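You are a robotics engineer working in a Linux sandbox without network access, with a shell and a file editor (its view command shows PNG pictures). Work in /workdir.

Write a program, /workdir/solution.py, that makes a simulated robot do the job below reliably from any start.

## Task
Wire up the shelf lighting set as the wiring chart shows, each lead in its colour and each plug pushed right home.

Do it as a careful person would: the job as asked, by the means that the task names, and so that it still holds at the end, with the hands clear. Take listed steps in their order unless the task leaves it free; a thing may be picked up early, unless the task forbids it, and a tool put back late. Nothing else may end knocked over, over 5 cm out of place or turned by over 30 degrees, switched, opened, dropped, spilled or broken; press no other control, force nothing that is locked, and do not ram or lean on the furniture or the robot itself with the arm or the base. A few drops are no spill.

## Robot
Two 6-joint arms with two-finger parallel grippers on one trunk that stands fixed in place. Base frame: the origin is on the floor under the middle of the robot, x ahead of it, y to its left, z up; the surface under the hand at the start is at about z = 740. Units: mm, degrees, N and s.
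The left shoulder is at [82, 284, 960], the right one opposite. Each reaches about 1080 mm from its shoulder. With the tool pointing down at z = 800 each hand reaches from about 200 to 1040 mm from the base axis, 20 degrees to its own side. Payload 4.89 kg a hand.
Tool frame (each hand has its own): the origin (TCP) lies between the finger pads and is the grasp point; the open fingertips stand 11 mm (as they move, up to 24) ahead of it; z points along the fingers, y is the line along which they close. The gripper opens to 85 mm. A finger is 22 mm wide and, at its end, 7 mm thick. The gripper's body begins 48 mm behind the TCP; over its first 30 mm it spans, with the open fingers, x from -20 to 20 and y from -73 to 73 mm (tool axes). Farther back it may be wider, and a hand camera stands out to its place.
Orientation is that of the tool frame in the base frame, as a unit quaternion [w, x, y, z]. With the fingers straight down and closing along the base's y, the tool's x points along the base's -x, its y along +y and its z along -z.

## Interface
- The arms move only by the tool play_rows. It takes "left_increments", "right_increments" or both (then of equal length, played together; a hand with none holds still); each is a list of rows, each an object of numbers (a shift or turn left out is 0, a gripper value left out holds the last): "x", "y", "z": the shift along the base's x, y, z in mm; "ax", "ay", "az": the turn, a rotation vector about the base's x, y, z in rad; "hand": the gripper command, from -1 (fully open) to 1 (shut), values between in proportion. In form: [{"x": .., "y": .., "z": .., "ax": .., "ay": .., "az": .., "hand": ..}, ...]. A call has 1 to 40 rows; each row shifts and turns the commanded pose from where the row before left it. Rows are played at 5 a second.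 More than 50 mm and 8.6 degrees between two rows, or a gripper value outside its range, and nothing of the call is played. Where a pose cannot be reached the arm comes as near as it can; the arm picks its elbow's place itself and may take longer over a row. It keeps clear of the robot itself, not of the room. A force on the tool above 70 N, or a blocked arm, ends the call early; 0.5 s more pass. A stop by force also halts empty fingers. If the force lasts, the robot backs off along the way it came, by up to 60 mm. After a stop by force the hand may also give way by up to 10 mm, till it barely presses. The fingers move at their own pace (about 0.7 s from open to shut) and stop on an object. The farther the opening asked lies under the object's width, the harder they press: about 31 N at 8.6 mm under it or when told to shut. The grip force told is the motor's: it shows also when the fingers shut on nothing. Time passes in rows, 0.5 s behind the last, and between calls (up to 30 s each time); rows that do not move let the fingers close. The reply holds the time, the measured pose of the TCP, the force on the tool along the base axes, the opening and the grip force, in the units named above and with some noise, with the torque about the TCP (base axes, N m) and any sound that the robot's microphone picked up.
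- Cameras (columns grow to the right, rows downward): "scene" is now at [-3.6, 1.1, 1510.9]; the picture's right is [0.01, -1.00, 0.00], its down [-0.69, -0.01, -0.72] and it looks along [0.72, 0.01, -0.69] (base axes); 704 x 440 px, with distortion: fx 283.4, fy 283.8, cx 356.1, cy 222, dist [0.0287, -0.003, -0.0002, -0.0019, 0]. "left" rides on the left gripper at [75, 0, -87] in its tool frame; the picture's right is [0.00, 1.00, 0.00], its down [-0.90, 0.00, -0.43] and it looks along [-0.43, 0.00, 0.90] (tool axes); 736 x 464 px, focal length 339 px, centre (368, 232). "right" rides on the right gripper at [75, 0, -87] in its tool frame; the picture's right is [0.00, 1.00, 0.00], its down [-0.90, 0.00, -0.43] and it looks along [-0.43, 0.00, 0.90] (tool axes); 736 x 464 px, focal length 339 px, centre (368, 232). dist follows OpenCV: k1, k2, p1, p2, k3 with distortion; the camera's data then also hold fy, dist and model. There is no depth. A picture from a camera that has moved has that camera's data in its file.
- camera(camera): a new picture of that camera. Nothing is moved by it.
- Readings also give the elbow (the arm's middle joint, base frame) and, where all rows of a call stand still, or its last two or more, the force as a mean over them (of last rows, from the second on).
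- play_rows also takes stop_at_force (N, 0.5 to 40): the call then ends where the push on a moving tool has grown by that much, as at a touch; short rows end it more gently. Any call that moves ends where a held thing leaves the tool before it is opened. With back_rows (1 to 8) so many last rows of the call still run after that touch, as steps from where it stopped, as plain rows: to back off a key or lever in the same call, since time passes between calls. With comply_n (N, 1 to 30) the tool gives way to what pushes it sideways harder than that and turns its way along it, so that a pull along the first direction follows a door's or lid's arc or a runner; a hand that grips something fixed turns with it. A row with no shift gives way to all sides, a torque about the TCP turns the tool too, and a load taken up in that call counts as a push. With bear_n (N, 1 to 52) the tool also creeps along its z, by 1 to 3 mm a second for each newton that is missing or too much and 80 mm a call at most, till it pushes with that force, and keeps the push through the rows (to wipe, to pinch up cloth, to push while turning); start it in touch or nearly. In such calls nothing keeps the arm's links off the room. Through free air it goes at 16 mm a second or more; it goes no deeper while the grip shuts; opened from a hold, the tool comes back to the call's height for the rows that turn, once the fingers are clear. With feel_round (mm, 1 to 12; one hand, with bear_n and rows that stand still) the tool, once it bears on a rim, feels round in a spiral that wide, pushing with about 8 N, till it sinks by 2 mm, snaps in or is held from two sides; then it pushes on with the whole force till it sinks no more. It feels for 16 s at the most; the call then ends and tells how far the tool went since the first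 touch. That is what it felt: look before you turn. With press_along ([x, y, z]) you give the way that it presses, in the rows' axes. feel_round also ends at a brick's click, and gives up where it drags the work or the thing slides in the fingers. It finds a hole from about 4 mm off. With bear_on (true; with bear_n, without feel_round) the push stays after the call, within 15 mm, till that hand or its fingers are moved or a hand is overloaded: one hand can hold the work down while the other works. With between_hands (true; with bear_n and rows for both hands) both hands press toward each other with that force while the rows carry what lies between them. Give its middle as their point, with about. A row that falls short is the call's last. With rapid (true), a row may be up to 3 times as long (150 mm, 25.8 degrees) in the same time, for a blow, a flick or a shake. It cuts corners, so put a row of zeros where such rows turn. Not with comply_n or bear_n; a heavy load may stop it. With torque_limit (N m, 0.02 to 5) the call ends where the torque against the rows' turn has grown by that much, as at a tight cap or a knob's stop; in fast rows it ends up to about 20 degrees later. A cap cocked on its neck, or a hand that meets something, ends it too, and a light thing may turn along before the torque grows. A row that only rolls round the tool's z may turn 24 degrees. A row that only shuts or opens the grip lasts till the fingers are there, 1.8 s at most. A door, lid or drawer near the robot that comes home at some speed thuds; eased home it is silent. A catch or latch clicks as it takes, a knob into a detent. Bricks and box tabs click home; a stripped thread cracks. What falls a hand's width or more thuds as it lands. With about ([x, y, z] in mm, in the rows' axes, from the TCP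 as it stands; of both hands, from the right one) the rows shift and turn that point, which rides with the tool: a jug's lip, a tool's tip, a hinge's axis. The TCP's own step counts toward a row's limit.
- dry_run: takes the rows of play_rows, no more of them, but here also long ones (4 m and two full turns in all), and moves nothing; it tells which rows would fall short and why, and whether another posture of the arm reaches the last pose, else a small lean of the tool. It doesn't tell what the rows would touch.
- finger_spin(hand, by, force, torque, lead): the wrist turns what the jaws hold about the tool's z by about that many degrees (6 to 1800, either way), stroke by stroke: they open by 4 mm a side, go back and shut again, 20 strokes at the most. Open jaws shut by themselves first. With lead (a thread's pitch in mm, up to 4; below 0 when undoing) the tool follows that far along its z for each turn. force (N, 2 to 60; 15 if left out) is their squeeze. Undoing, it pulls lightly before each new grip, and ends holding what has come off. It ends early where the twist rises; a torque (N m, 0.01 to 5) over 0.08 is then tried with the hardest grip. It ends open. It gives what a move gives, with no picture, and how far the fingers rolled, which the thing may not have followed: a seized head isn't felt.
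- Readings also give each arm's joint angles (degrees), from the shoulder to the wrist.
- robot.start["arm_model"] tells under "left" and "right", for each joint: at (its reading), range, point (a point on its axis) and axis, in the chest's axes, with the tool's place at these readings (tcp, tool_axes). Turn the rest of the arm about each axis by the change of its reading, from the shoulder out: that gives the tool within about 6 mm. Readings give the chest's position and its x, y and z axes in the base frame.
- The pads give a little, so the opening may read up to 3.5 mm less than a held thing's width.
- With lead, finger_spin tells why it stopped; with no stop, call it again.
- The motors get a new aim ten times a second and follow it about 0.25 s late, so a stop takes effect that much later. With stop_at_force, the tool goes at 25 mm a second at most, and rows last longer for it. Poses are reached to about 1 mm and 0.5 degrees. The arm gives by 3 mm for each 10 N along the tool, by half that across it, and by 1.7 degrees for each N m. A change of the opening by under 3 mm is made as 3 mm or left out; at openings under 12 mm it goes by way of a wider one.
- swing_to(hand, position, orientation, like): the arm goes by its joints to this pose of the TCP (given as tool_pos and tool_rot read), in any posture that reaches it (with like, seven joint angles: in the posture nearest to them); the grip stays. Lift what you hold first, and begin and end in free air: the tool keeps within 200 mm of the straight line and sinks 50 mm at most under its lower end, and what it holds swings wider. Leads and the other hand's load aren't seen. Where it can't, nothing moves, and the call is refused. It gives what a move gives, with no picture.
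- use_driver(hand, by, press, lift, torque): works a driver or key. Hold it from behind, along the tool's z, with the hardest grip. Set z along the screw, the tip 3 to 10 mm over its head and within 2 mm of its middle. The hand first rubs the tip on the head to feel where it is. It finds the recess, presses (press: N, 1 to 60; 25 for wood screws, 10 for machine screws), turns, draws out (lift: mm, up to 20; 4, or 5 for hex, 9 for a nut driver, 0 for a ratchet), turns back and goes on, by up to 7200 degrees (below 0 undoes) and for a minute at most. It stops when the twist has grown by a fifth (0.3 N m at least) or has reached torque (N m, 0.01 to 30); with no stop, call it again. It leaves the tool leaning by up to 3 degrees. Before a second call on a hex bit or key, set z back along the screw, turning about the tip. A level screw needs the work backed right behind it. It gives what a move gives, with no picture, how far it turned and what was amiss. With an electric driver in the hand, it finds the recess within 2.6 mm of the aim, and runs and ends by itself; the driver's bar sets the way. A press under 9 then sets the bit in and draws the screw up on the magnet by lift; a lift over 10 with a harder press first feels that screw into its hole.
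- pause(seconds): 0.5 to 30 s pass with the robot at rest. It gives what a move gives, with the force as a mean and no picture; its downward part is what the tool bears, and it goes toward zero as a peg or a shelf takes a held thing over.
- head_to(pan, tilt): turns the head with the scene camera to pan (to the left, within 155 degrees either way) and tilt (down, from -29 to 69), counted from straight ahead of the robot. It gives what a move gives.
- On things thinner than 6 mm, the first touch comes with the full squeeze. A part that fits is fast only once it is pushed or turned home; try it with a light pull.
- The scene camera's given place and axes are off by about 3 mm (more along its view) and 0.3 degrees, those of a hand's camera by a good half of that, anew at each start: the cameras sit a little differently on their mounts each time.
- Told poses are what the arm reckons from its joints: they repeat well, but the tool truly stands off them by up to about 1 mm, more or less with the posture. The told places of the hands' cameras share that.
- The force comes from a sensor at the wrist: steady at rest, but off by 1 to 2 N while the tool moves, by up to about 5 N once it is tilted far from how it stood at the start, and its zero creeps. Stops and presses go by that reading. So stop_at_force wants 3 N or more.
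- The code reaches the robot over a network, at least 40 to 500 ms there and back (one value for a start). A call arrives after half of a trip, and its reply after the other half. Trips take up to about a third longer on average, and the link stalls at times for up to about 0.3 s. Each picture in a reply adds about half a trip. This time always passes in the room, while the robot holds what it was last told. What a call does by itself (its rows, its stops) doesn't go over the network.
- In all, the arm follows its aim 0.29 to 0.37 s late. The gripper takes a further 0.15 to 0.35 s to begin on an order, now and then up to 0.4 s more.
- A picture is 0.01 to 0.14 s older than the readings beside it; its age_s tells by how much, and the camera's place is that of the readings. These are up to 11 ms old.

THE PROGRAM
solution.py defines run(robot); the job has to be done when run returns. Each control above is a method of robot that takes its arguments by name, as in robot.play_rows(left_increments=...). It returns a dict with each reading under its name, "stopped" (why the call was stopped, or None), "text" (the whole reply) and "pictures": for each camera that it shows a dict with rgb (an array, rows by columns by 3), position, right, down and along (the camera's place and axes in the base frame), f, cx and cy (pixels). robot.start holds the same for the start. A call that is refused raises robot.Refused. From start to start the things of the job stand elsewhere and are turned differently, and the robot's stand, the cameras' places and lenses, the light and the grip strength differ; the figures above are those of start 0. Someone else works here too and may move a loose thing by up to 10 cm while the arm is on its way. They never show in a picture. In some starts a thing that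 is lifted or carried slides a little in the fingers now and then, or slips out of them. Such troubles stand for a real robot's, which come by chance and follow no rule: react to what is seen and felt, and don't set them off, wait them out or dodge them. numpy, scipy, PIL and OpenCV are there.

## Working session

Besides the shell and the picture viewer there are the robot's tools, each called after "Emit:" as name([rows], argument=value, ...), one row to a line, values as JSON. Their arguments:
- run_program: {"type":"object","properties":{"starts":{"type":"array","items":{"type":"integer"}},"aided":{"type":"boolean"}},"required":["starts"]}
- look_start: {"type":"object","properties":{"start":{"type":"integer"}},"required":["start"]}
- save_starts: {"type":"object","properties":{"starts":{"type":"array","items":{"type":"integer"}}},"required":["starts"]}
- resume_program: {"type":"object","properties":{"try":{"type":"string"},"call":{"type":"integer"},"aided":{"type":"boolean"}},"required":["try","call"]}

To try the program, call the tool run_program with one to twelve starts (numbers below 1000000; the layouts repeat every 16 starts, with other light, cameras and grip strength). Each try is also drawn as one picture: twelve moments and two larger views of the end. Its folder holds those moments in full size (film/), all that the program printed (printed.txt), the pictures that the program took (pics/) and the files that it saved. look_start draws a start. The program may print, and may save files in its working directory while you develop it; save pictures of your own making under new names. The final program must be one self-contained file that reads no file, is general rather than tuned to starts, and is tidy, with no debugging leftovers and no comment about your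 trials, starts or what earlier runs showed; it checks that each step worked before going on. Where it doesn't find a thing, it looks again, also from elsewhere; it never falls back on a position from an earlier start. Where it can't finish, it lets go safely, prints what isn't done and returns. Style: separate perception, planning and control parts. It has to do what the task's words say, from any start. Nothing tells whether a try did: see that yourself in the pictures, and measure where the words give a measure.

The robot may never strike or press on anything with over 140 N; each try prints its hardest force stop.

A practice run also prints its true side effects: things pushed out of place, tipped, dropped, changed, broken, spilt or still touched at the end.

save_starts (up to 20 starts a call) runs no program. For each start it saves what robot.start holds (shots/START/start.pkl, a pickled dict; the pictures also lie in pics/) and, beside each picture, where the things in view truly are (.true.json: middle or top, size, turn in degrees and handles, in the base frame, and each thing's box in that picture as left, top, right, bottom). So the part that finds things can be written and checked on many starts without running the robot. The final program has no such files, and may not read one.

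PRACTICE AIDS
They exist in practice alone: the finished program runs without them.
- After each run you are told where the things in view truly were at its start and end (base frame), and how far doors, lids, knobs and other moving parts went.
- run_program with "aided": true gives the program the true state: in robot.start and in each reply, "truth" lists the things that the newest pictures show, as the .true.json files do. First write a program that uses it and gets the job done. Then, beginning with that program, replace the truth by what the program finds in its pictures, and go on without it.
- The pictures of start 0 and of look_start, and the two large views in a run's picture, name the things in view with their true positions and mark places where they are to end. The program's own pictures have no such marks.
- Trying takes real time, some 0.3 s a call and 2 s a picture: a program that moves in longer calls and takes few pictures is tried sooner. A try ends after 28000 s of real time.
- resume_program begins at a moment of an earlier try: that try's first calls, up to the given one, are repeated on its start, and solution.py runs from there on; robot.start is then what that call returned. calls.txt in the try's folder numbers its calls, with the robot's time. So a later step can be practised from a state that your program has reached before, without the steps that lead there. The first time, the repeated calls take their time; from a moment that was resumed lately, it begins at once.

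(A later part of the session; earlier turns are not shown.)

```bash
cd /workdir/dev; cat src/50_rig.py src/70_job.py
```

```text
# ======================================================================================
# Control: the arms
# ======================================================================================

class Mishap(Exception):
    """A step that didn't work."""


class Rig:
    """The robot's controls together with its newest readings."""
    ROWS_A_CALL = 40
    TURN_A_ROW = 7.5
    SAFE_Z = BENCH_Z + 100

    def __init__(self, robot):
        self.robot = robot
        self.reading = dict(robot.start)
        self.arms = {hand: Kinematics(robot.start, hand) for hand in HANDS}
        self.mounts, self.mount_axes = {}, {}
        for hand in HANDS:
            camera, rotation = robot.start["pictures"][hand], self.rotation(hand)
            self.mounts[hand] = (np.array(camera["position"]) - self.point(hand)) @ rotation
            self.mount_axes[hand] = rotation.T @ np.array([camera["right"], camera["down"], camera["along"]], float).T

    def call(self, control, **arguments):
        try:
            reply = getattr(self.robot, control)(**arguments)
        except self.robot.Refused as refusal:
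            raise Mishap(f"the robot refused a call ({refusal})") from refusal
        self.reading.update(reply)
        return reply

    def point(self, hand):
        return np.array(self.reading[f"{hand}_tool_pos"], float)

    def rotation(self, hand):
        return Rotation.from_quat(np.roll(self.reading[f"{hand}_tool_rot"], -1)).as_matrix()

    def force(self, hand):
        return np.array(self.reading[f"{hand}_force"], float)

    def opening(self, hand):
        return float(self.reading[f"{hand}_grip_width"])

    def grip_force(self, hand):
        return float(self.reading[f"{hand}_gripper_force"])

    def pose(self, hand):
        rotation = self.rotation(hand)
        heading = wrap(heading_of(rotation[:, 1]) - 90)
        tilt = math.degrees(math.atan2(rotation[:, 2] @ direction(heading), -rotation[2, 2]))
        return Pose(self.point(hand), heading, tilt)

    def view(self, hand):
        picture = self.call("camera", camera=hand)["pictures"][hand]
        return View(picture, self.point(hand), self.rotation(hand), self.opening(hand),
                    self.mounts[hand], self.mount_axes[hand])

    def calibrate(self, hand, views):
        """Takes a camera's true place from pictures that show the open fingers, and corrects these."""
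        self.mounts[hand] = true_mount(views)
        for view in views:
            view.place = view.from_tool(self.mounts[hand])

    def rows(self, hand, poses, stride):
        """Increments that lead from the measured pose straight through these poses."""
        last, point, rotation, rows = self.pose(hand), self.point(hand), self.rotation(hand), []
        for pose in poses:
            turn = math.hypot(pose.heading - last.heading, pose.tilt - last.tilt)
            count = max(1, math.ceil(np.linalg.norm(pose.point - last.point) / stride), math.ceil(turn / self.TURN_A_ROW))
            for share in np.arange(1, count + 1) / count:
                step = last.towards(pose, share)
                spin = Rotation.from_matrix(step.axes @ rotation.T).as_rotvec()
                spin *= min(1.0, math.radians(8.5) / max(np.linalg.norm(spin), 1e-9))
                rows.append(dict(zip(("x", "y", "z", "ax", "ay", "az"), map(float, np.r_[step.point - point, spin]))))
                point, rotation = step.point, Rotation.from_rotvec(spin).as_matrix() @ rotation
            last = pose
        return rows

    def play(self, rows, **options):
        """Plays each hand's rows, together, till a call stops or falls short. Gives the last reply."""
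        count = max(map(len, rows.values()))
        rows = {hand: own + [{}] * (count - len(own)) for hand, own in rows.items()}
        for first in range(0, count, self.ROWS_A_CALL):
            batch = {hand: own[first:first + self.ROWS_A_CALL] for hand, own in rows.items()}
            goals = {hand: self.point(hand) + [sum(row.get(axis, 0) for row in own) for axis in "xyz"]
                     for hand, own in batch.items()}
            reply = self.call("play_rows", **options, **{f"{hand}_increments": own for hand, own in batch.items()})
            if reply["stopped"] or any(np.linalg.norm(self.point(hand) - goal) > 12 for hand, goal in goals.items()):
                break
        return reply

    def move(self, hand, *poses, stride=45.0, opening=None, **options):
        rows = self.rows(hand, poses, stride)
        if opening is not None:
            rows[0]["hand"] = 1 - 2 * opening / FULL_OPENING
        return self.play({hand: rows}, **options)

    def settle(self, hand, pose, tolerance=0.5):
        """Takes out what a move has left over."""
        for _ in range(3):
            turn = Rotation.from_matrix(pose.axes @ self.rotation(hand).T).magnitude()
            if np.linalg.norm(pose.point - self.point(hand)) < tolerance and math.degrees(turn) < tolerance:
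                return
            self.play({hand: self.rows(hand, [pose], 20.0) + [{}]})

    def grip(self, hand, opening):
        self.play({hand: [{"hand": 1 - 2 * opening / FULL_OPENING}, {}]})

    def route(self, hand, pose):
        """A way to a pose that clears the boxes and all that lies on the bench."""
        here = self.pose(hand)
        if min(here.point[2], pose.point[2]) >= self.SAFE_Z:
            return [pose]
        return ([here.at_height(self.SAFE_Z)] * int(here.point[2] < self.SAFE_Z)
                + [pose.at_height(self.SAFE_Z)] * int(pose.point[2] < self.SAFE_Z) + [pose])

    def arrived(self, hand, pose):
        here = self.pose(hand)
        return np.linalg.norm(here.point - pose.point) < 8 and abs(wrap(here.heading - pose.heading)) < 5

    def drawn_in(self, hand):
        """The hand's pose moved towards its shoulder: a way round poses that are out of reach."""
        here = self.pose(hand)
        return here.shifted(80 * direction(heading_of(self.arms[hand].points[0] - here.point)))

    def travel(self, poses, opening=None):
        """Brings empty hands to their poses and tells whether they got there."""
        for attempt in range(4):
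            if attempt:
                ways = {hand: self.drawn_in(hand) for hand in poses}
                self.play({hand: self.rows(hand, [way.at_height(max(way.point[2], self.SAFE_Z))], 30.0)
                           for hand, way in ways.items()})
            rows = {hand: self.rows(hand, self.route(hand, pose), 48.0) for hand, pose in poses.items()}
            if opening is not None:
                for hand, own in rows.items():
                    own[min(len(own) - 1, int(self.point(hand)[2] < self.SAFE_Z) * 2)]["hand"] = 1 - 2 * opening / FULL_OPENING
            self.play(rows)
            poses = {hand: pose for hand, pose in poses.items() if not self.arrived(hand, pose)}
            if not poses:
                return True
            log("SHORT", {hand: (self.point(hand), pose.point) for hand, pose in poses.items()})
        return False

    def bring(self, hand, pose, opening):
        """Brings one empty hand to a pose, the other keeping out of its way."""
        other = other_hand(hand)
        if not self.arrived(other, parking(other)):
            self.travel({other: parking(other)})
        if not self.travel({hand: pose}, opening):
            raise Mishap("the arm doesn't get there")


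# ======================================================================================
# The job
# ======================================================================================

class Job:
    """Finds the set, then surveys the bench and takes the most promising step till all is wired."""
    MOST_STEPS = 70
    MOST_IDLE_SURVEYS = 4
    CREPT_OUT = 4.2

    def __init__(self, robot):
        self.rig = Rig(robot)
        self.bench = self.skills = self.pairs = None
        self.seated = []
        self.leads = []
        self.tried = []             # (way, place of the plug) of the steps taken
        self.shunned = []           # places where cords were gripped
        self.pressed_again = []

    def find_sockets(self):
        rig = self.rig
        for shift in ((0, 0, 0), (0, 60, 0), (-25, -60, 10), (-50, 110, 20), (-50, -110, 20)):
            views = {hand: [] for hand in HANDS}
            for poses in socket_search_poses(shift):
                rig.travel(poses, FULL_OPENING)
                for hand in HANDS:
                    views[hand].append(rig.view(hand))
            for hand in HANDS:
                rig.calibrate(hand, views[hand])
            row = find_row(views["left"] + views["right"], BENCH_Z)
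            if row is not None and name_sockets(row):
                return row
            log("NO ROW", row and [(s.colour, s.on_controller, s.name) for s in row.sockets])
        raise Mishap("the set's sockets weren't all found")

    def find_chart(self, row):
        for pose in chart_poses(row):
            hand = hands_for(pose.point)[0]
            self.rig.bring(hand, pose, FULL_OPENING)
            chart = read_chart(self.rig.view(hand))
            if chart is not None:
                return chart
            log("NO CHART")
        raise Mishap("the wiring chart couldn't be read")

    def survey(self, shift):
        """Maps the bench, checks what is plugged in and finds the leads that aren't finished."""
        views = []
        for poses in survey_poses(self.bench.row, shift):
            self.rig.travel(poses, FULL_OPENING)
            views += [self.rig.view(hand) for hand in HANDS]
        if self.bench.extent is None:
            self.bench.extent = BenchMap([Look(view, self.bench) for view in views], self.bench).bench_extent()
        bench_map = BenchMap([Look(view, self.bench) for view in views], self.bench)
        log("UNSEATED?" if not all(map(bench_map.shows_seated, self.seated)) else "", [plug.socket.name for plug in self.seated if not bench_map.shows_seated(plug)])
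        self.seated = [plug for plug in self.seated
                       if bench_map.shows_seated(plug) or not self.skills.socket_is_empty(plug.socket)]
        earlier, self.leads = self.leads, []
        for colour in COLOURS:
            pairs = [pair for pair in self.unfinished() if pair[0].colour == colour]
            started = [plug for plug in self.seated if any(plug.socket in pair for pair in pairs)]
            if pairs:
                self.leads += find_leads(bench_map, colour, len(pairs), started, self.seated, earlier)
        log("survey", [(lead.colour[0], len(lead.ends), round(min(lead.sureness, 99))) for lead in self.leads], bench_map=bench_map, leads=self.leads, job=self)
        return bench_map

    def unfinished(self):
        taken = {plug.socket for plug in self.seated}
        return [pair for pair in self.pairs if not set(pair) <= taken]

    def plug_in(self, bench_map, task):
        """Picks a plug up and plugs it in or, where no hand can do both, lays it nearer to its socket."""
        arms, skills, bench = self.rig.arms, self.skills, self.bench
        choice = serving_hand(arms, task.plug, task.socket, bench) or serving_hand(arms, task.plug, None, bench)
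        if choice is None or np.isinf(task.plug.doubt) or bench.margin(task.plug.centre) < 3:
            return False
        looker, poses = next(((hand, poses) for hand in (choice[0], other_hand(choice[0]))
                              if (poses := close_up_poses(arms[hand], task.plug, bench))), (None, None))
        if poses is None:
            return False
        log("STEP plug", task.plug, task.socket.name)
        plug, things = skills.inspect(looker, poses, task.plug)
        direct = serving_hand(arms, plug, task.socket, bench)
        hand, tilt = direct or serving_hand(arms, plug, None, bench) or choice
        grasp = plug_grasp(plug, tilt, things, self.seated, bench)
        log("grasp", hand, tilt, grasp)
        if grasp is None:
            raise Mishap("there is no room for the fingers")
        hold = skills.pick(hand, plug, grasp)
        near = task.socket.point - 130 * bench.row.inward
        try:
            if direct:
                via = drawing_out(arms[hand], hold, bench_map, task, self.seated)
                if via is not None:
                    log("draw out", via)
                    skills.carry_over(hand, hold, via.centre, via.heading)
                skills.plug_in(hand, hold, task.socket)
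                self.seated.append(seated_plug(task.socket, bench.row))
                task.lead.note_move(task.plug, self.seated[-1])
        except CordCaught:
            near = plug.centre
            raise
        finally:
            if skills.holds_plug(hand):
                place = resting_place(arms, hand, bench_map, task, near) or plug
                log("put down", place)
                task.lead.note_move(task.plug, skills.put_down(hand, hold, place))
        return True

    def rake(self, bench_map, task):
        if np.isinf(task.plug.doubt) or self.bench.row.gap(task.plug.centre) > 52:
            return False
        plan = rake_plan(self.rig.arms, task.plug, self.seated, self.bench)
        if plan is not None:
            log("STEP rake", task.plug)
            self.skills.rake(plan[0], task.plug, plan[1])
        return plan is not None

    def tow(self, bench_map, task):
        plan = tow_plan(self.rig.arms, bench_map, task, self.seated, self.shunned[-4:])
        if plan is not None:
            log("STEP tow", task.plug)
            self.shunned.append(plan.place)
            self.skills.tow(task.lead.colour, plan)
        return plan is not None

    def take_step(self, bench_map):
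        """Does the most promising thing, preferring what hasn't been tried where a plug now lies.
        Tells whether there was anything to do."""
        steps = []
        for task in open_tasks(bench_map, self.leads, self.pairs, self.seated):
            for way, effort in ((self.plug_in, 0), (self.rake, 10), (self.tow, 160)):
                tries = sum(name == way.__name__ and np.linalg.norm(place - task.plug.centre) < 5 for name, place in self.tried)
                steps.append((task.rank + effort + 330 * tries, way, task))
        for _, way, task in sorted(steps, key=lambda step: step[0]):
            try:
                if not way(bench_map, task):
                    continue
            except Mishap as mishap:
                print(f"Trying anew with the {task.plug.colour} plug for {task.socket.name}: {mishap}.")
                log("MISHAP", mishap)
            self.tried.append((way.__name__, task.plug.centre))
            return True
        return False

    def press_all_home(self, bench_map):
        """Pushes in again a plug that stands off its socket, and tells whether there was one."""
        log("crept", np.array([bench_map.crept_out(plug) for plug in self.seated]))
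        for plug in self.seated:
            crept = bench_map.crept_out(plug)
            if crept > self.CREPT_OUT and plug not in self.pressed_again:
                log("STEP press again", plug)
                self.pressed_again.append(plug)
                self.skills.press_again(plug, crept)
                return True
        return False

    def work(self):
        idle = 0
        for _ in range(self.MOST_STEPS):
            bench_map = self.survey(np.array([0.0, 30.0 * idle * (-1) ** idle, 0.0]))
            if self.unfinished():
                idle = 0 if self.take_step(bench_map) else idle + 1
            elif not self.press_all_home(bench_map):
                return
            if idle > self.MOST_IDLE_SURVEYS:
                raise Mishap("no loose plug can be found and reached")
        raise Mishap("too many steps didn't work")

    def report(self):
        if self.pairs is None:
            print("Not done: nothing is wired.")
            return
        for inner, outer in self.pairs:
            state = "Not done" if (inner, outer) in self.unfinished() else "Done"
            print(f"{state}: {inner.colour} lead from {inner.name} to {outer.name}.")

    def run(self):
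        try:
            row = self.find_sockets()
            self.bench = Bench(BENCH_Z, row)
            self.skills = Skills(self.rig, self.bench)
            self.pairs = wiring(row, self.find_chart(row))
            self.work()
        except Mishap as mishap:
            print(f"Giving up: {mishap}.")
        self.rig.travel({hand: parking(hand) for hand in HANDS})
        self.report()


def run(robot):
    Job(robot).run()
```

```bash
cd /workdir/dev; cat src/60_skills.py
```

```text
# ======================================================================================
# Control: handling plugs and cords
# ======================================================================================

class CordCaught(Mishap):
    """A held plug can't be taken any farther."""


def shift_rows(shift, stride):
    """Rows that shift the commanded pose, whatever the tool meets."""
    count = max(1, math.ceil(np.linalg.norm(shift) / stride))
    return [dict(zip("xyz", map(float, shift / count))) for _ in range(count)]


class Skills:
    """Guarded motions that look at, pick up, carry and push home one plug."""
    CARRY_HEIGHT = 58.0
    CORD_PULL = 6.0
    STIFFNESS = 3.3                 # N for each mm that the commanded pose runs ahead of a blocked plug
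    HOME_PUSH = 24.0
    HARDEST_PUSH = 34.0
    SEARCH = ((0, 0), (0, 2.3), (0, -2.3), (2.3, 0), (-2.3, 0), (0, 4.6), (0, -4.6), (2.3, 3), (-2.3, 3))

    def __init__(self, rig, bench):
        self.rig, self.bench, self.row = rig, bench, bench.row

    def let_go(self, hand, opening=20.0):
        self.rig.grip(hand, opening)
        pose = self.rig.pose(hand)
        back = pose.shifted(-25 * pose.axes[:, 2])
        self.rig.move(hand, back, back.shifted(30 * UP), stride=13)

    def inspect(self, hand, poses, guess):
        """Looks at a plug from close by. Gives it and the points that other things take up round it."""
        looks = []
        for pose in poses:
            self.rig.bring(hand, pose, FULL_OPENING)
            looks.append(Look(self.rig.view(hand), self.bench))
        plug, quality = fit_plug(looks, guess, (6, 4, 3, 8, 6, 10), starts=(0, 4, -4, 9, -9, 14, -14))
        log("inspect", plug, "quality %.2f" % quality, looks=looks, plug=plug)
        if quality < 0.3:
            raise Mishap("the plug isn't where it was seen")
        return plug, things_round(looks, plug, self.bench)

    def hover(self, hand, pose, opening):
        """Stops short of a grip and looks between the fingers."""
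        above = pose.shifted(-32 * pose.axes[:, 2])
        self.rig.bring(hand, above, opening)
        self.rig.settle(hand, above)
        return Look(self.rig.view(hand), self.bench)

    def pick(self, hand, plug, grasp):
        """Grips a plug where it lies and tells how it is held."""
        rig = self.rig
        look = self.hover(hand, grasp.pose, grasp.opening)
        seen, quality = fit_plug([look], plug, (1.5, 2, 0.3, 2, 0.5, 1))
        log("pregrasp", (seen.centre - plug.centre) @ frame(plug.heading), "quality %.2f" % quality, looks=[look], plug=seen)
        if quality < 0.25:
            raise Mishap("the plug has been moved")
        shift = (seen.centre - plug.centre) * [1, 1, 0]
        plug, pose = replace(plug, centre=plug.centre + shift), grasp.pose.shifted(shift)
        if rig.move(hand, pose.shifted(-18 * pose.axes[:, 2]), pose, stride=4, stop_at_force=5)["stopped"]:
            log("descent stopped", rig.point(hand) - pose.point)
            if rig.point(hand)[2] > pose.point[2] + 3.5:
                self.let_go(hand, grasp.opening)
                raise Mishap("the fingers met something beside the plug")
        rig.grip(hand, 0)
        log("gripped", rig.opening(hand), rig.reading[hand + "_gripper_force"], rig.point(hand) - pose.point)
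        if abs(rig.opening(hand) - BODY_WIDTH) > 1.6:
            self.let_go(hand, grasp.opening)
            raise Mishap("the fingers didn't shut on the plug alone")
        hold = Hold.of(plug, rig.pose(hand))
        if grasp.back_out:
            low = rig.pose(hand).shifted(3 * UP)
            self.carry(hand, low, low.shifted(-grasp.back_out * direction(plug.heading)))
        return hold

    def holds_plug(self, hand):
        return abs(self.rig.opening(hand) - BODY_WIDTH) < 2.5 and self.rig.grip_force(hand) > 8

    def carry(self, hand, *poses):
        """Moves a held plug and tells whether it got there; it stops where the cord is caught."""
        rig = self.rig
        for _ in range(3):
            reply = rig.move(hand, *poses, stride=20, stop_at_force=self.CORD_PULL)
            log("carried", rig.point(hand), rig.force(hand), rig.opening(hand), rig.grip_force(hand), reply.get("heard"), reply["stopped"])
            if not self.holds_plug(hand):
                self.let_go(hand)
                raise Mishap("the plug slipped out of the fingers")
            if reply["stopped"] or rig.arrived(hand, poses[-1]):
                return not reply["stopped"]
            log("SHORT carry")
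            poses = (rig.drawn_in(hand), poses[-1])
        return False

    def carry_over(self, hand, hold, centre, heading):
        """Takes a held plug to above a place, turning it where there is room."""
        here = hold.plug_at(self.rig.pose(hand))
        lifted, goal = (np.array([*point[:2], self.bench.z + self.CARRY_HEIGHT]) for point in (here.centre, centre))
        clear = lifted + min(self.row.gap(lifted) - 85, 0) * self.row.inward
        return self.carry(hand, hold.pose_for(lifted, here.heading), hold.pose_for(clear, here.heading),
                          hold.pose_for(clear + 0.4 * (goal - clear), heading), hold.pose_for(goal, heading))

    def put_down(self, hand, hold, place):
        """Lays a held plug on the bench at a place, or as near as its cord allows, and tells where."""
        self.carry_over(hand, hold, place.centre, place.heading)
        here = hold.plug_at(self.rig.pose(hand))
        laid = Plug(hold.colour, np.r_[here.centre[:2], self.bench.z + BODY_WIDTH / 2], here.heading)
        self.rig.move(hand, hold.pose_for(laid.centre, laid.heading), stride=5, stop_at_force=4)
        self.let_go(hand, 24.0)
        return laid

    def check_hold(self, view, hand, hold):
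        """The hold as a picture shows it, provided that the plug still sits well in the fingers."""
        pose = self.rig.pose(hand)
        expected = hold.plug_at(pose)
        plug, sharpness = held_plug(view, expected)
        log("held", (plug.centre - expected.centre) @ frame(plug.heading), "pitch %.0f sharp %.2f" % (plug.pitch - expected.pitch, sharpness),
            looks=[Look(view, self.bench)], plug=plug, expected=expected)
        slip = np.linalg.norm(plug.centre - expected.centre)
        if sharpness < 0.45 or slip > 4 or abs(plug.pitch - expected.pitch) > 7:
            raise Mishap("the plug has slid in the fingers")
        return Hold.of(plug, pose) if slip > 1.6 else hold

    def plug_in(self, hand, hold, socket):
        """Takes a held plug to its socket, pushes it home and lets go. After a mishap the hand may
        still hold it."""
        rig, row = self.rig, self.row
        before = hold.at_socket(socket.point, row, -14)
        if not (self.carry_over(hand, hold, socket.point - 85 * row.inward, row.heading)
                and self.carry(hand, before.at_height(rig.point(hand)[2]), before)):
            raise CordCaught("the cord is caught")
        rig.settle(hand, before)
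        view = rig.view(hand)
        hold = self.check_hold(view, hand, hold)
        seen = socket_in_view(view, socket.point, row)
        log("socket", None if seen is None else seen - socket.point)
        aim = socket.point if seen is None else socket.point + ((seen - socket.point) @ row.leftward) * row.leftward
        for aside, up in self.SEARCH:
            rig.settle(hand, hold.at_socket(aim + aside * row.leftward + up * UP, row, -4))
            if self.push_home(hand, hold):
                self.let_go(hand)
                return
            if not self.holds_plug(hand):
                break
        self.carry(hand, rig.pose(hand).shifted(-15 * row.inward))
        raise Mishap("the plug doesn't go into its socket")

    def push_home(self, hand, hold):
        """Pushes a plug straight ahead, each step only as far as the force allows. If it snaps home the
        hand eases off, and if not it comes back."""
        rig, inward = self.rig, self.row.inward
        rest, length = rig.force(hand), PIN_LENGTH[hold.colour]
        travel, depth, push, snapped = 0.0, 0.0, 0.0, False
        for _ in range(12):
            wanted = self.HARDEST_PUSH if depth > 1.3 and not snapped else self.HOME_PUSH
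            if push > wanted - 2.5 or depth > length + (2 if snapped else 5):
                break
            step = max((wanted - push) / self.STIFFNESS, 0.8)
            snapped |= "snap" in str(rig.play({hand: shift_rows(step * inward, 2.5) + [{}, {}]}).get("heard"))
            travel += step
            depth, push = -self.row.gap(hold.plug_at(rig.pose(hand)).tip), (rest - rig.force(hand)) @ inward
            log(" push", "%.1f: depth %.1f force %.1f" % (travel, depth, push), rig.force(hand) - rest, rig.reading.get("heard") if snapped else None)
        home = snapped or (length - 2.5 < depth < length + 1 and push > self.HOME_PUSH)
        back = max(push - 4, 0.1) / self.STIFFNESS if home else travel
        rig.play({hand: shift_rows(-back * inward, 2.5) + [{}]})
        return home

    def socket_is_empty(self, socket):
        hand = hands_for(socket.point)[0]
        self.rig.bring(hand, Pose(socket.point - 55 * self.row.inward + 120 * UP, self.row.heading, 45), FULL_OPENING)
        return socket_in_view(self.rig.view(hand), socket.point, self.row) is not None

    def press_again(self, plug, crept):
        """Grips a plug that has crept out of its socket and pushes it home."""
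        rig, hand = self.rig, hands_for(plug.centre)[0]
        plug = replace(plug, centre=plug.centre - crept * self.row.inward)
        pose = tips_pose(plug.along(BODY_LENGTH / 2 - 7), plug.heading, 13, plug.centre[2] - 3)
        self.hover(hand, pose, 20.0)
        if not rig.move(hand, pose, stride=4, stop_at_force=5)["stopped"]:
            rig.grip(hand, 0)
            if self.holds_plug(hand):
                self.push_home(hand, Hold.of(plug, rig.pose(hand)))
        self.let_go(hand)

    def rake(self, hand, plug, pose):
        """Draws a plug away from the boxes under the fingertips."""
        rig = self.rig
        rig.bring(hand, pose.shifted(60 * UP), 8.0)
        if not rig.move(hand, pose.shifted(10 * UP), stride=10, stop_at_force=6)["stopped"]:
            rig.settle(hand, pose.shifted(10 * UP))
            rig.move(hand, pose.shifted(-7 * UP), stride=1.5, stop_at_force=4)
        log("rake", pose.tilt, rig.point(hand) - pose.point)
        on_top = rig.point(hand)[2] < pose.point[2] + 6
        stroke = 14.0 if pose.tilt >= 0 else 60 - self.row.gap(plug.centre)
        rows = [{"z": -2.6}, {}] + shift_rows(-stroke * self.row.inward, 2.0) if on_top else []
        rig.play({hand: rows + shift_rows(32 * UP, 8.0)})
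        if not on_top:
            raise Mishap("the fingers met something over the plug")

    def tow(self, colour, tow):
        """Pulls a plug into the open by its cord."""
        rig, hand = self.rig, tow.hand
        look = self.hover(hand, tow.pose, TOW_OPENING)
        offset = cord_offset(look, colour, tow.place, tow.pose.heading)
        log("cord", tow.place, tow.pose.heading, tow.pose.tilt, tow.last.point, "offset", offset, looks=[look], plug=Plug(colour, tow.place, tow.pose.heading))
        if offset is None:
            raise Mishap("the cord doesn't lie free where it was seen")
        pose = tow.pose.shifted(offset * direction(tow.pose.heading + 90))
        rig.move(hand, pose.shifted(-28 * pose.axes[:, 2]), pose.shifted(4 * UP), stride=5, stop_at_force=5)
        rig.move(hand, pose.shifted(-3 * UP), stride=1.5, stop_at_force=3)
        touch = rig.point(hand)[2] - pose.point[2]
        rig.play({hand: [{"z": 0.8}, {"hand": 1.0}, {}]})
        log("cord grip", "touch %.1f" % touch, rig.opening(hand), rig.force(hand))
        if not 1.0 < rig.opening(hand) < 5.5:
            self.let_go(hand, TOW_OPENING)
            raise Mishap("the fingers didn't shut on the cord alone")
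        reply = rig.move(hand, rig.pose(hand).shifted(12 * UP), pose.towards(tow.last, 0.25).shifted(30 * UP),
                         pose.towards(tow.last, 0.8).shifted(30 * UP), tow.last.shifted(9 * UP), stride=20, stop_at_force=self.CORD_PULL)
        log("towed", rig.point(hand), rig.opening(hand), reply.get("heard"), reply["stopped"])
        self.let_go(hand, TOW_OPENING)
        if reply["stopped"]:
            raise Mishap("the cord was caught or slipped")
```

```bash
cd /workdir/dev; sed -n 1,330p src/30_lead_vision.py
```

```text
# ======================================================================================
# Perception: plugs and leads
# ======================================================================================

# Each lead's red, green and blue as multiples of the bench's.
LEAD_TINTS = {"red": (1.46, 0.68, 0.83), "yellow": (1.68, 1.78, 0.75),
              "blue": (0.52, 1.0, 2.3), "white": (1.8, 2.24, 2.85)}


@dataclass
class Bench:
    """The bench top with the row of boxes on it; extent is [front x, right y, left y]."""
    z: float
    row: Row
    extent: np.ndarray = None

    def margin(self, points):
        """How far points lie inside the front and side edges."""
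        if self.extent is None:
            return np.full(np.shape(points)[:-1], np.inf)
        x, y = points[..., 0], points[..., 1]
        return np.minimum(x - self.extent[0], np.minimum(y - self.extent[1], self.extent[2] - y))


class Look:
    """A view split into how much each lead colour covers each pixel."""

    def __init__(self, view, bench):
        self.view = view
        height, width = view.rgb.shape[:2]
        floor = view.on_plane(grid(np.arange(0, height, 2), np.arange(0, width, 2))[..., ::-1], bench.z * UP, UP)
        ahead = (view.depth(floor) > 0) & (bench.row.gap(floor) > 1) & (bench.margin(floor) > 2)
        self.gripper = view.gripper_mask()
        self.on_bench = np.kron(ahead, np.ones((2, 2), bool))[:height, :width] & ~self.gripper
        rgb = cv2.GaussianBlur(view.rgb.astype(np.float32), (0, 0), 0.6) + 4
        pixels = rgb[::3, ::3][self.on_bench[::3, ::3]]
        brown = pixels[(pixels[:, 0] > 1.25 * pixels[:, 2]) & (pixels[:, 0] < 2.4 * pixels[:, 2])]
        relative = rgb / np.median(brown if len(brown) > 50 else rgb.reshape(-1, 3), axis=0)
        red, blue = np.log(relative[..., 0] / relative[..., 1]), np.log(relative[..., 2] / relative[..., 1])
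        self.brightness = relative[..., 1]
        self.wood = np.hypot(red, blue) < 0.13
        cool = blue - red
        near_blue = cv2.dilate((cool > 0.9).astype(np.uint8), np.ones((5, 5), np.uint8)) > 0
        near_blue &= (self.brightness < 1.4) | (cool > 0.9)
        kinds = {"red": (red > 0.03) & (red > -1.2 * blue) & (cool < 0.1), "yellow": (blue < -0.03) & (red <= -1.2 * blue),
                 "blue": (cool > 0) & near_blue, "white": (cool > 0) & ~near_blue}
        self.cover = {}
        for colour, tint in LEAD_TINTS.items():
            wood, lead = np.moveaxis(relative @ np.linalg.pinv(np.array([(1, 1, 1), tint], np.float32)), -1, 0)
            share = lead / np.maximum(lead + np.maximum(wood, 0), 1e-3)
            self.cover[colour] = (np.clip((share - 0.08) / 0.72, 0, 1) * kinds[colour]).astype(np.float32)
        self.anything = np.minimum(sum(self.cover.values()), 1)

    def telling(self, colour):
        """Where the picture can tell this colour from what lies behind it."""
        return self.on_bench if colour == "white" else ~self.gripper


@dataclass(eq=False)
class Plug:
    """A plug: the middle of its body and the way its pin points; socket is where it is seated."""
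    colour: str
    centre: np.ndarray
    heading: float
    pitch: float = 0.0
    roll: float = 0.0
    doubt: float = 0.0
    socket: Socket = None

    @property
    def axes(self):
        return frame(self.heading, self.pitch, self.roll)

    def along(self, distance):
        return self.centre + distance * self.axes[:, 0]

    @property
    def tail(self):
        return self.along(-BODY_LENGTH / 2 - BOOT_LENGTH)

    @property
    def tip(self):
        return self.along(BODY_LENGTH / 2 + PIN_LENGTH[self.colour])


def seated_plug(socket, row):
    return Plug(socket.colour, socket.point - BODY_LENGTH / 2 * row.inward, row.heading, socket=socket)


def plug_parts(colour):
    """Points on the plug's three convex parts (body, boot and pin), in its own axes."""
    def circle(x, radius):
        angles = np.arange(16) * math.pi / 8
        return np.c_[np.full(16, x), radius * np.cos(angles), radius * np.sin(angles)]

    half, bevel = BODY_LENGTH / 2, 2.2
    rounds = np.array([d for d in itertools.product((0, 1), repeat=3) if any(d)], float)
    corner = np.array([half, BODY_WIDTH / 2, BODY_WIDTH / 2]) - bevel + bevel * rounds / np.linalg.norm(rounds, axis=1)[:, None]
    tip, radius = half + PIN_LENGTH[colour], PIN_RADIUS[colour]
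    return (np.vstack([corner * signs for signs in itertools.product((-1, 1), repeat=3)]),
            np.vstack([circle(-half, 4.2), circle(-half - BOOT_LENGTH, 3.0)]),
            np.vstack([circle(half, radius), circle(tip - 0.5 * radius, radius), circle(tip, 0.5 * radius)]))


PLUG_PARTS = {colour: plug_parts(colour) for colour in COLOURS}


def plug_hulls(view, plug):
    """Each part's outline in a picture: (its corners in the plug's axes, their pixels)."""
    hulls, axes = [], plug.axes
    for points in PLUG_PARTS[plug.colour]:
        uv = view.project(plug.centre + points @ axes.T)
        order = cv2.convexHull(uv.astype(np.float32), returnPoints=False).ravel()
        hulls.append((points[order], uv[order]))
    return hulls


def plug_mask(view, plug, grow=0):
    mask = np.zeros(view.rgb.shape[:2], np.uint8)
    for _, uv in plug_hulls(view, plug):
        cv2.fillConvexPoly(mask, (uv * 16).round().astype(np.int32), 1, shift=4)
    return cv2.dilate(mask, np.ones((2 * grow + 1,) * 2, np.uint8)) > 0


def plug_outline(view, plug):
    """Points round the plug's silhouette: in its own axes, their outward normals in the picture,
    and the number of the part that each belongs to."""
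    hulls, found = plug_hulls(view, plug), []
    sides = []
    for _, uv in hulls:
        edges = np.roll(uv, -1, 0) - uv
        lengths = np.maximum(np.linalg.norm(edges, axis=1), 1e-9)
        sides.append((lengths, np.c_[edges[:, 1], -edges[:, 0]] / lengths[:, None]))
    scale = view.focal / view.depth(plug.centre)
    for k, ((points, uv), (lengths, normals)) in enumerate(zip(hulls, sides)):
        run = np.r_[0, np.cumsum(lengths)]
        stops = np.arange(0, run[-1], 1.3 * scale)
        index = np.minimum(np.searchsorted(run, stops, "right") - 1, len(uv) - 1)
        share = ((stops - run[index]) / lengths[index])[:, None]
        local = points[index] * (1 - share) + np.roll(points, -1, 0)[index] * share
        pixels = uv[index] * (1 - share) + np.roll(uv, -1, 0)[index] * share
        keep = local[:, 0] > -BODY_LENGTH / 2 - BOOT_LENGTH + 1
        for j, (_, other) in enumerate(hulls):
            if j != k:
                keep &= (pixels @ sides[j][1].T - (other * sides[j][1]).sum(1)).max(1) > 0.8 * scale
        found.append((local[keep], normals[index][keep], np.full(keep.sum(), k)))
    return [np.concatenate(column) for column in zip(*found)]


def outline_misses(look, plug, reach, telling):
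    """Per outline point, how far outward (mm) the picture's edge lies; NaN where none is in reach.
    Also gives the points, their normals, and whether the picture can tell and shows the plug there."""
    view = look.view
    local, normals, parts = plug_outline(view, plug)
    scale = view.focal / view.depth(plug.centre)
    steps = np.linspace(-reach, reach, 25)
    pixels = view.project(plug.centre + local @ plug.axes.T)
    uv = pixels[:, None] + normals[:, None] * (steps * scale)[:, None]
    pin = parts == 2
    cover = np.where(pin[:, None], sample(look.cover["white"], uv), sample(look.cover[plug.colour], uv))
    beyond = pixels + normals * 0.8 * scale
    usable = np.where(pin, sample(telling["white"], beyond), sample(telling[plug.colour], beyond)) > 0.99
    falls = (cover[:, :-1] >= 0.5) & (cover[:, 1:] < 0.5)
    places = steps[:-1] + (steps[1] - steps[0]) * (cover[:, :-1] - 0.5) / np.maximum(cover[:, :-1] - cover[:, 1:], 1e-6)
    nearest = np.where(falls, np.abs(places), np.inf).argmin(1)
    misses = np.where(falls.any(1) & usable, places[np.arange(len(places)), nearest], np.nan)
    filled = sample(look.anything, pixels - normals * 1.1 * scale) > 0.4
    return misses, local, normals / scale, usable, filled


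def moved_plug(plug, change):
    """The plug shifted along its level axes (forward, left, up) and turned (heading, pitch, roll)."""
    return Plug(plug.colour, plug.centre + frame(plug.heading) @ change[:3], plug.heading + change[3],
                plug.pitch + change[4], plug.roll + change[5])


def fit_plug(looks, guess, leeway, starts=(0,)):
    """Fits the plug's shape to its outline in these looks. leeway is how far the guess may be off,
    as for moved_plug; starts are forward shifts to begin from. Gives the plug and
    the share of its outline that the pictures bear out."""
    leeway, results = np.asarray(leeway, float), []
    telling = [{c: look.telling(c).astype(np.float32) for c in {"white", guess.colour}} for look in looks]
    for forward in starts:
        change = np.array([forward, 0, 0, 0, 0, 0], float)
        for reach in (5.0, 4.0, 3.0, 2.2, 1.6, 1.3, 1.2, 1.2):
            plug = moved_plug(guess, change)
            nudged = [moved_plug(guess, change + 0.1 * unit) for unit in np.eye(6)]
            placings = [(p.centre, p.axes.T) for p in [plug] + nudged]
            normal, right, tally = np.diag(leeway ** -2), -change / leeway ** 2, np.zeros(3)
            for look, tells in zip(looks, telling):
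                misses, local, normals, usable, filled = outline_misses(look, plug, reach, tells)
                seen = ~np.isnan(misses)
                uv = look.view.project(np.array([centre + local[seen] @ axes for centre, axes in placings]))
                jacobian = ((uv[1:] - uv[0]) * normals[seen]).sum(-1).T / 0.1
                weight = (1 + (misses[seen] / (0.35 * reach)) ** 2) ** -2 / 0.55 ** 2
                normal = normal + (jacobian.T * weight) @ jacobian
                right = right + (jacobian.T * weight) @ misses[seen]
                tally += (np.abs(misses[seen]) < 0.7).sum(), (usable & ~filled).sum(), usable.sum()
            change = change + np.linalg.solve(normal, right)
        results.append(((tally[0] - tally[1]) / max(tally[2], 25), change))
    quality, change = max(results, key=lambda r: r[0] - 0.004 * ((r[1] / leeway) ** 2).sum())
    return moved_plug(guess, change), float(quality)


def held_plug(view, expected):
    """The plug between the pads, which may have slid or swung from where it is expected, and how
    sharp its outline stands out (0 to 1). Goes by edges, as the hand's shadow dulls the colours."""
    local, normals, parts = plug_outline(view, expected)
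    telling = (parts < 2) & ((np.abs(normals[:, 1]) > 0.6) | (local[:, 0] < -BODY_LENGTH / 2 - 1))
    cord = np.array([(-BODY_LENGTH / 2 - BOOT_LENGTH - 2, side * CORD_RADIUS, 0) for side in (-1, 1)])
    local, normals = np.vstack([local[telling], cord]), np.vstack([normals[telling], [(1, 0), (1, 0)]])
    logs = np.log(cv2.GaussianBlur(view.rgb.astype(np.float32), (0, 0), 0.7) + 10)
    inner = np.array(list(itertools.product(np.linspace(-10, 11, 6), (-3, 0, 3), (BODY_WIDTH / 2,))))
    own = colour_likeness(view.rgb, expected.colour)
    slides = grid(np.arange(-14, 14.1, 0.5), np.arange(-6, 6.1, 1.5)).reshape(-1, 2)
    best = (-np.inf,)
    for pitch in np.arange(-24, 24.1, 3):
        centres = expected.centre + slides @ frame(expected.heading).T[[0, 2]]
        axes = frame(expected.heading, expected.pitch + pitch)
        uv = view.project(centres[:, None] + local @ axes.T)
        contrast = np.linalg.norm(sample(logs, uv + 1.2 * normals) - sample(logs, uv - 1.2 * normals), axis=-1)
        sharpness = (contrast / (contrast + 0.3)).mean(1) * sample(own, view.project(centres[:, None] + inner @ axes.T)).mean(1)
        scores = sharpness - 0.012 * np.sqrt((slides ** 2).sum(1) + (pitch / 3) ** 2)
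        k = scores.argmax()
        best = max(best, (scores[k], sharpness[k], *slides[k], pitch))
    _, sharpness, forward, up, pitch = best
    return moved_plug(expected, np.array([forward, 0, up, 0, pitch, 0])), float(sharpness)


def colour_likeness(rgb, colour):
    """Per pixel, from 0 to 1, whether it could show this colour of lead, lit or in shadow."""
    red, green, blue = np.moveaxis(np.log(cv2.GaussianBlur(rgb.astype(np.float32), (0, 0), 1.0) + 6), -1, 0)
    margins = {"red": red - green - 0.45, "yellow": np.minimum(green - blue - 0.4, 0.5 - red + green), "blue": blue - red - 0.3,
               "white": np.minimum(0.3 - np.abs(red - blue), green - np.median(green) + 0.4)}
    return np.clip(0.5 + margins[colour] / 0.3, 0, 1)


def cord_offset(look, colour, place, heading):
    """How far to the left of a place a cord runs along this heading with nothing beside it, or None."""
    asides = np.arange(-18, 18.1, 0.5)
    offsets = grid(np.arange(-9, 9.1, 1.5), asides)
    uv = look.view.project(place + offsets @ frame(heading).T[:2])
    own, anything = sample(look.cover[colour], uv).mean(0), sample(look.anything, uv).mean(0)
    ridge = np.convolve(own, np.ones(9) / 9, "same") - 0.025 * np.abs(asides)
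    k = ridge.argmax()
    beside = (np.abs(asides - asides[k]) > 4.5) & (np.abs(asides - asides[k]) < 8)
    return float(asides[k]) if ridge[k] > 0.35 and anything[beside].mean() < 0.35 else None


def cord_room(look):
    """Per pixel, how deep it lies inside any lead's silhouette (pixels); large where it can't be told."""
    mask = (look.anything > 0.4) | look.gripper | (~look.on_bench & ~look.wood)
    fine = cv2.resize(np.where(mask, np.maximum(look.anything, 0.6), look.anything), None, fx=2, fy=2) > 0.45
    return cv2.resize(cv2.distanceTransform(fine.astype(np.uint8), cv2.DIST_L2, 3), mask.shape[::-1]) / 2


def things_round(looks, plug, bench):
    """Points inside other cords and plugs that stand up round a plug, higher than a cord lying flat."""
    spread = np.arange(-34, 34.1, 1.25)
    local = np.stack(np.meshgrid(spread, spread, np.arange(2.3, 42, 1.25), indexing="ij"), -1).reshape(-1, 3)
    points = np.array([plug.centre[0], plug.centre[1], bench.z]) + local @ frame(plug.heading).T
    foreign = np.zeros(len(points), bool)
    for look in looks:
        view = look.view
        uv = view.project(points)
        inside = sample(cord_room(look), uv, 50) * view.depth(points) / view.focal > 1.35
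        plain = (look.anything > 0.5) & look.on_bench & ~plug_mask(view, plug, 2)
        foreign = (foreign | (sample(plain.astype(np.float32), uv) > 0.5))[inside]
        points = points[inside]
    return points[foreign]


def plug_pattern(colour):
    """Places round a plug seen from above: on its body, on its boot, on its pin, and off it."""
    def patch(xs, ys):
        return np.array(list(itertools.product(xs, ys)), float)

    tip = BODY_LENGTH / 2 + PIN_LENGTH[colour]
    return (patch(np.linspace(-11.5, 11.5, 7), (-4.8, -2.4, 0, 2.4, 4.8)),
            np.vstack([patch((-16, -19), (-2, 2)), patch((-22, -25), (0,))]),
            patch(np.linspace(17, tip - 2, 3), (0,)),
            np.vstack([patch((-9, -3, 3, 9), (-11.5, 11.5)), patch((18, 21), (-7.5, -5.5, 5.5, 7.5)),
                       patch((-19, -22, -26), (-7, 7)), patch((tip + 3.5, tip + 7), (-1.5, 1.5))]))


def plugs_in_look(look, colour, bench, ys):
    """Likely loose plugs of one colour between two y values, each with its doubt."""
    xs = np.arange(bench.extent[0] - 30, bench.row.middle[0] + 30)
    ys = np.arange(ys[0] - 45, ys[1] + 45)
    places = np.dstack([grid(xs, ys), np.full((len(xs), len(ys)), bench.z + BODY_WIDTH / 2 + 0.5)])
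    uv = look.view.project(places)
    own, metal, anything = (sample(layer, uv) for layer in (look.cover[colour], look.cover["white"], look.anything))
    told = sample(look.telling(colour).astype(np.float32), uv)
    if colour == "white":
        own = own * np.clip((sample(look.brightness, uv) - 0.7) / 0.3, 0, 1)
    present = np.maximum(own * (0.35 + 0.65 * told), 0.55 * (anything - own))
    on_cost, pin_cost = -np.log(0.04 + 0.96 * present), -np.log(0.15 + 0.85 * np.maximum(metal, 0.5 * anything))
    off_cost = -np.log(1 - 0.8 * own * told)
    solid = (cv2.blur(own * told, (9, 9)) > 0.55) & (cv2.blur(np.minimum(anything, 1), (9, 9)) > 0.85)
    solid &= (bench.row.gap(places) > 4) & (bench.margin(places) > -5)
    solid[:40], solid[-30:], solid[:, :45], solid[:, -45:] = False, False, False, False
    cells = np.argwhere(solid[::2, ::2]) * 2.0
    if not len(cells):
        return []
    body, boot, pin, off = plug_pattern(colour)

    def doubts(middles, headings):
        turn = np.radians(headings)[..., None]
        total = 0
        for pattern, cost, weight in ((body, on_cost, 0.5), (boot, on_cost, 0.6), (pin, pin_cost, 0.8), (off, off_cost, 0.5)):
            x = middles[..., :1] + np.cos(turn) * pattern[:, 0] - np.sin(turn) * pattern[:, 1]
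            y = middles[..., 1:] + np.sin(turn) * pattern[:, 0] + np.cos(turn) * pattern[:, 1]
            total = total + weight * sample(cost.astype(np.float32), np.stack([y, x], -1)).sum(-1)
        return total

    headings = np.arange(0, 360, 10.0)
    table = doubts(cells[:, None], headings[None])
    fine = np.array(list(itertools.product((-1, 0, 1), (-1, 0, 1), (-5, -2.5, 0, 2.5, 5))))
    plugs = []
    while table.min() < 20 and len(plugs) < 12:
        k, j = np.unravel_index(table.argmin(), table.shape)
        tries = doubts(cells[k] + fine[:, :2], headings[j] + fine[:, 2])
        best = fine[tries.argmin()]
        centre = np.r_[cells[k] + best[:2] + [xs[0], ys[0]], bench.z + BODY_WIDTH / 2]
        plugs.append(Plug(colour, centre, wrap(headings[j] + best[2]), doubt=float(tries.min())))
        offsets = (cells - cells[k]) @ frame(headings[j])[:2, :2]
        table[(np.abs(offsets[:, 0]) < 20) & (np.abs(offsets[:, 1]) < 9)] = np.inf
    return plugs
```

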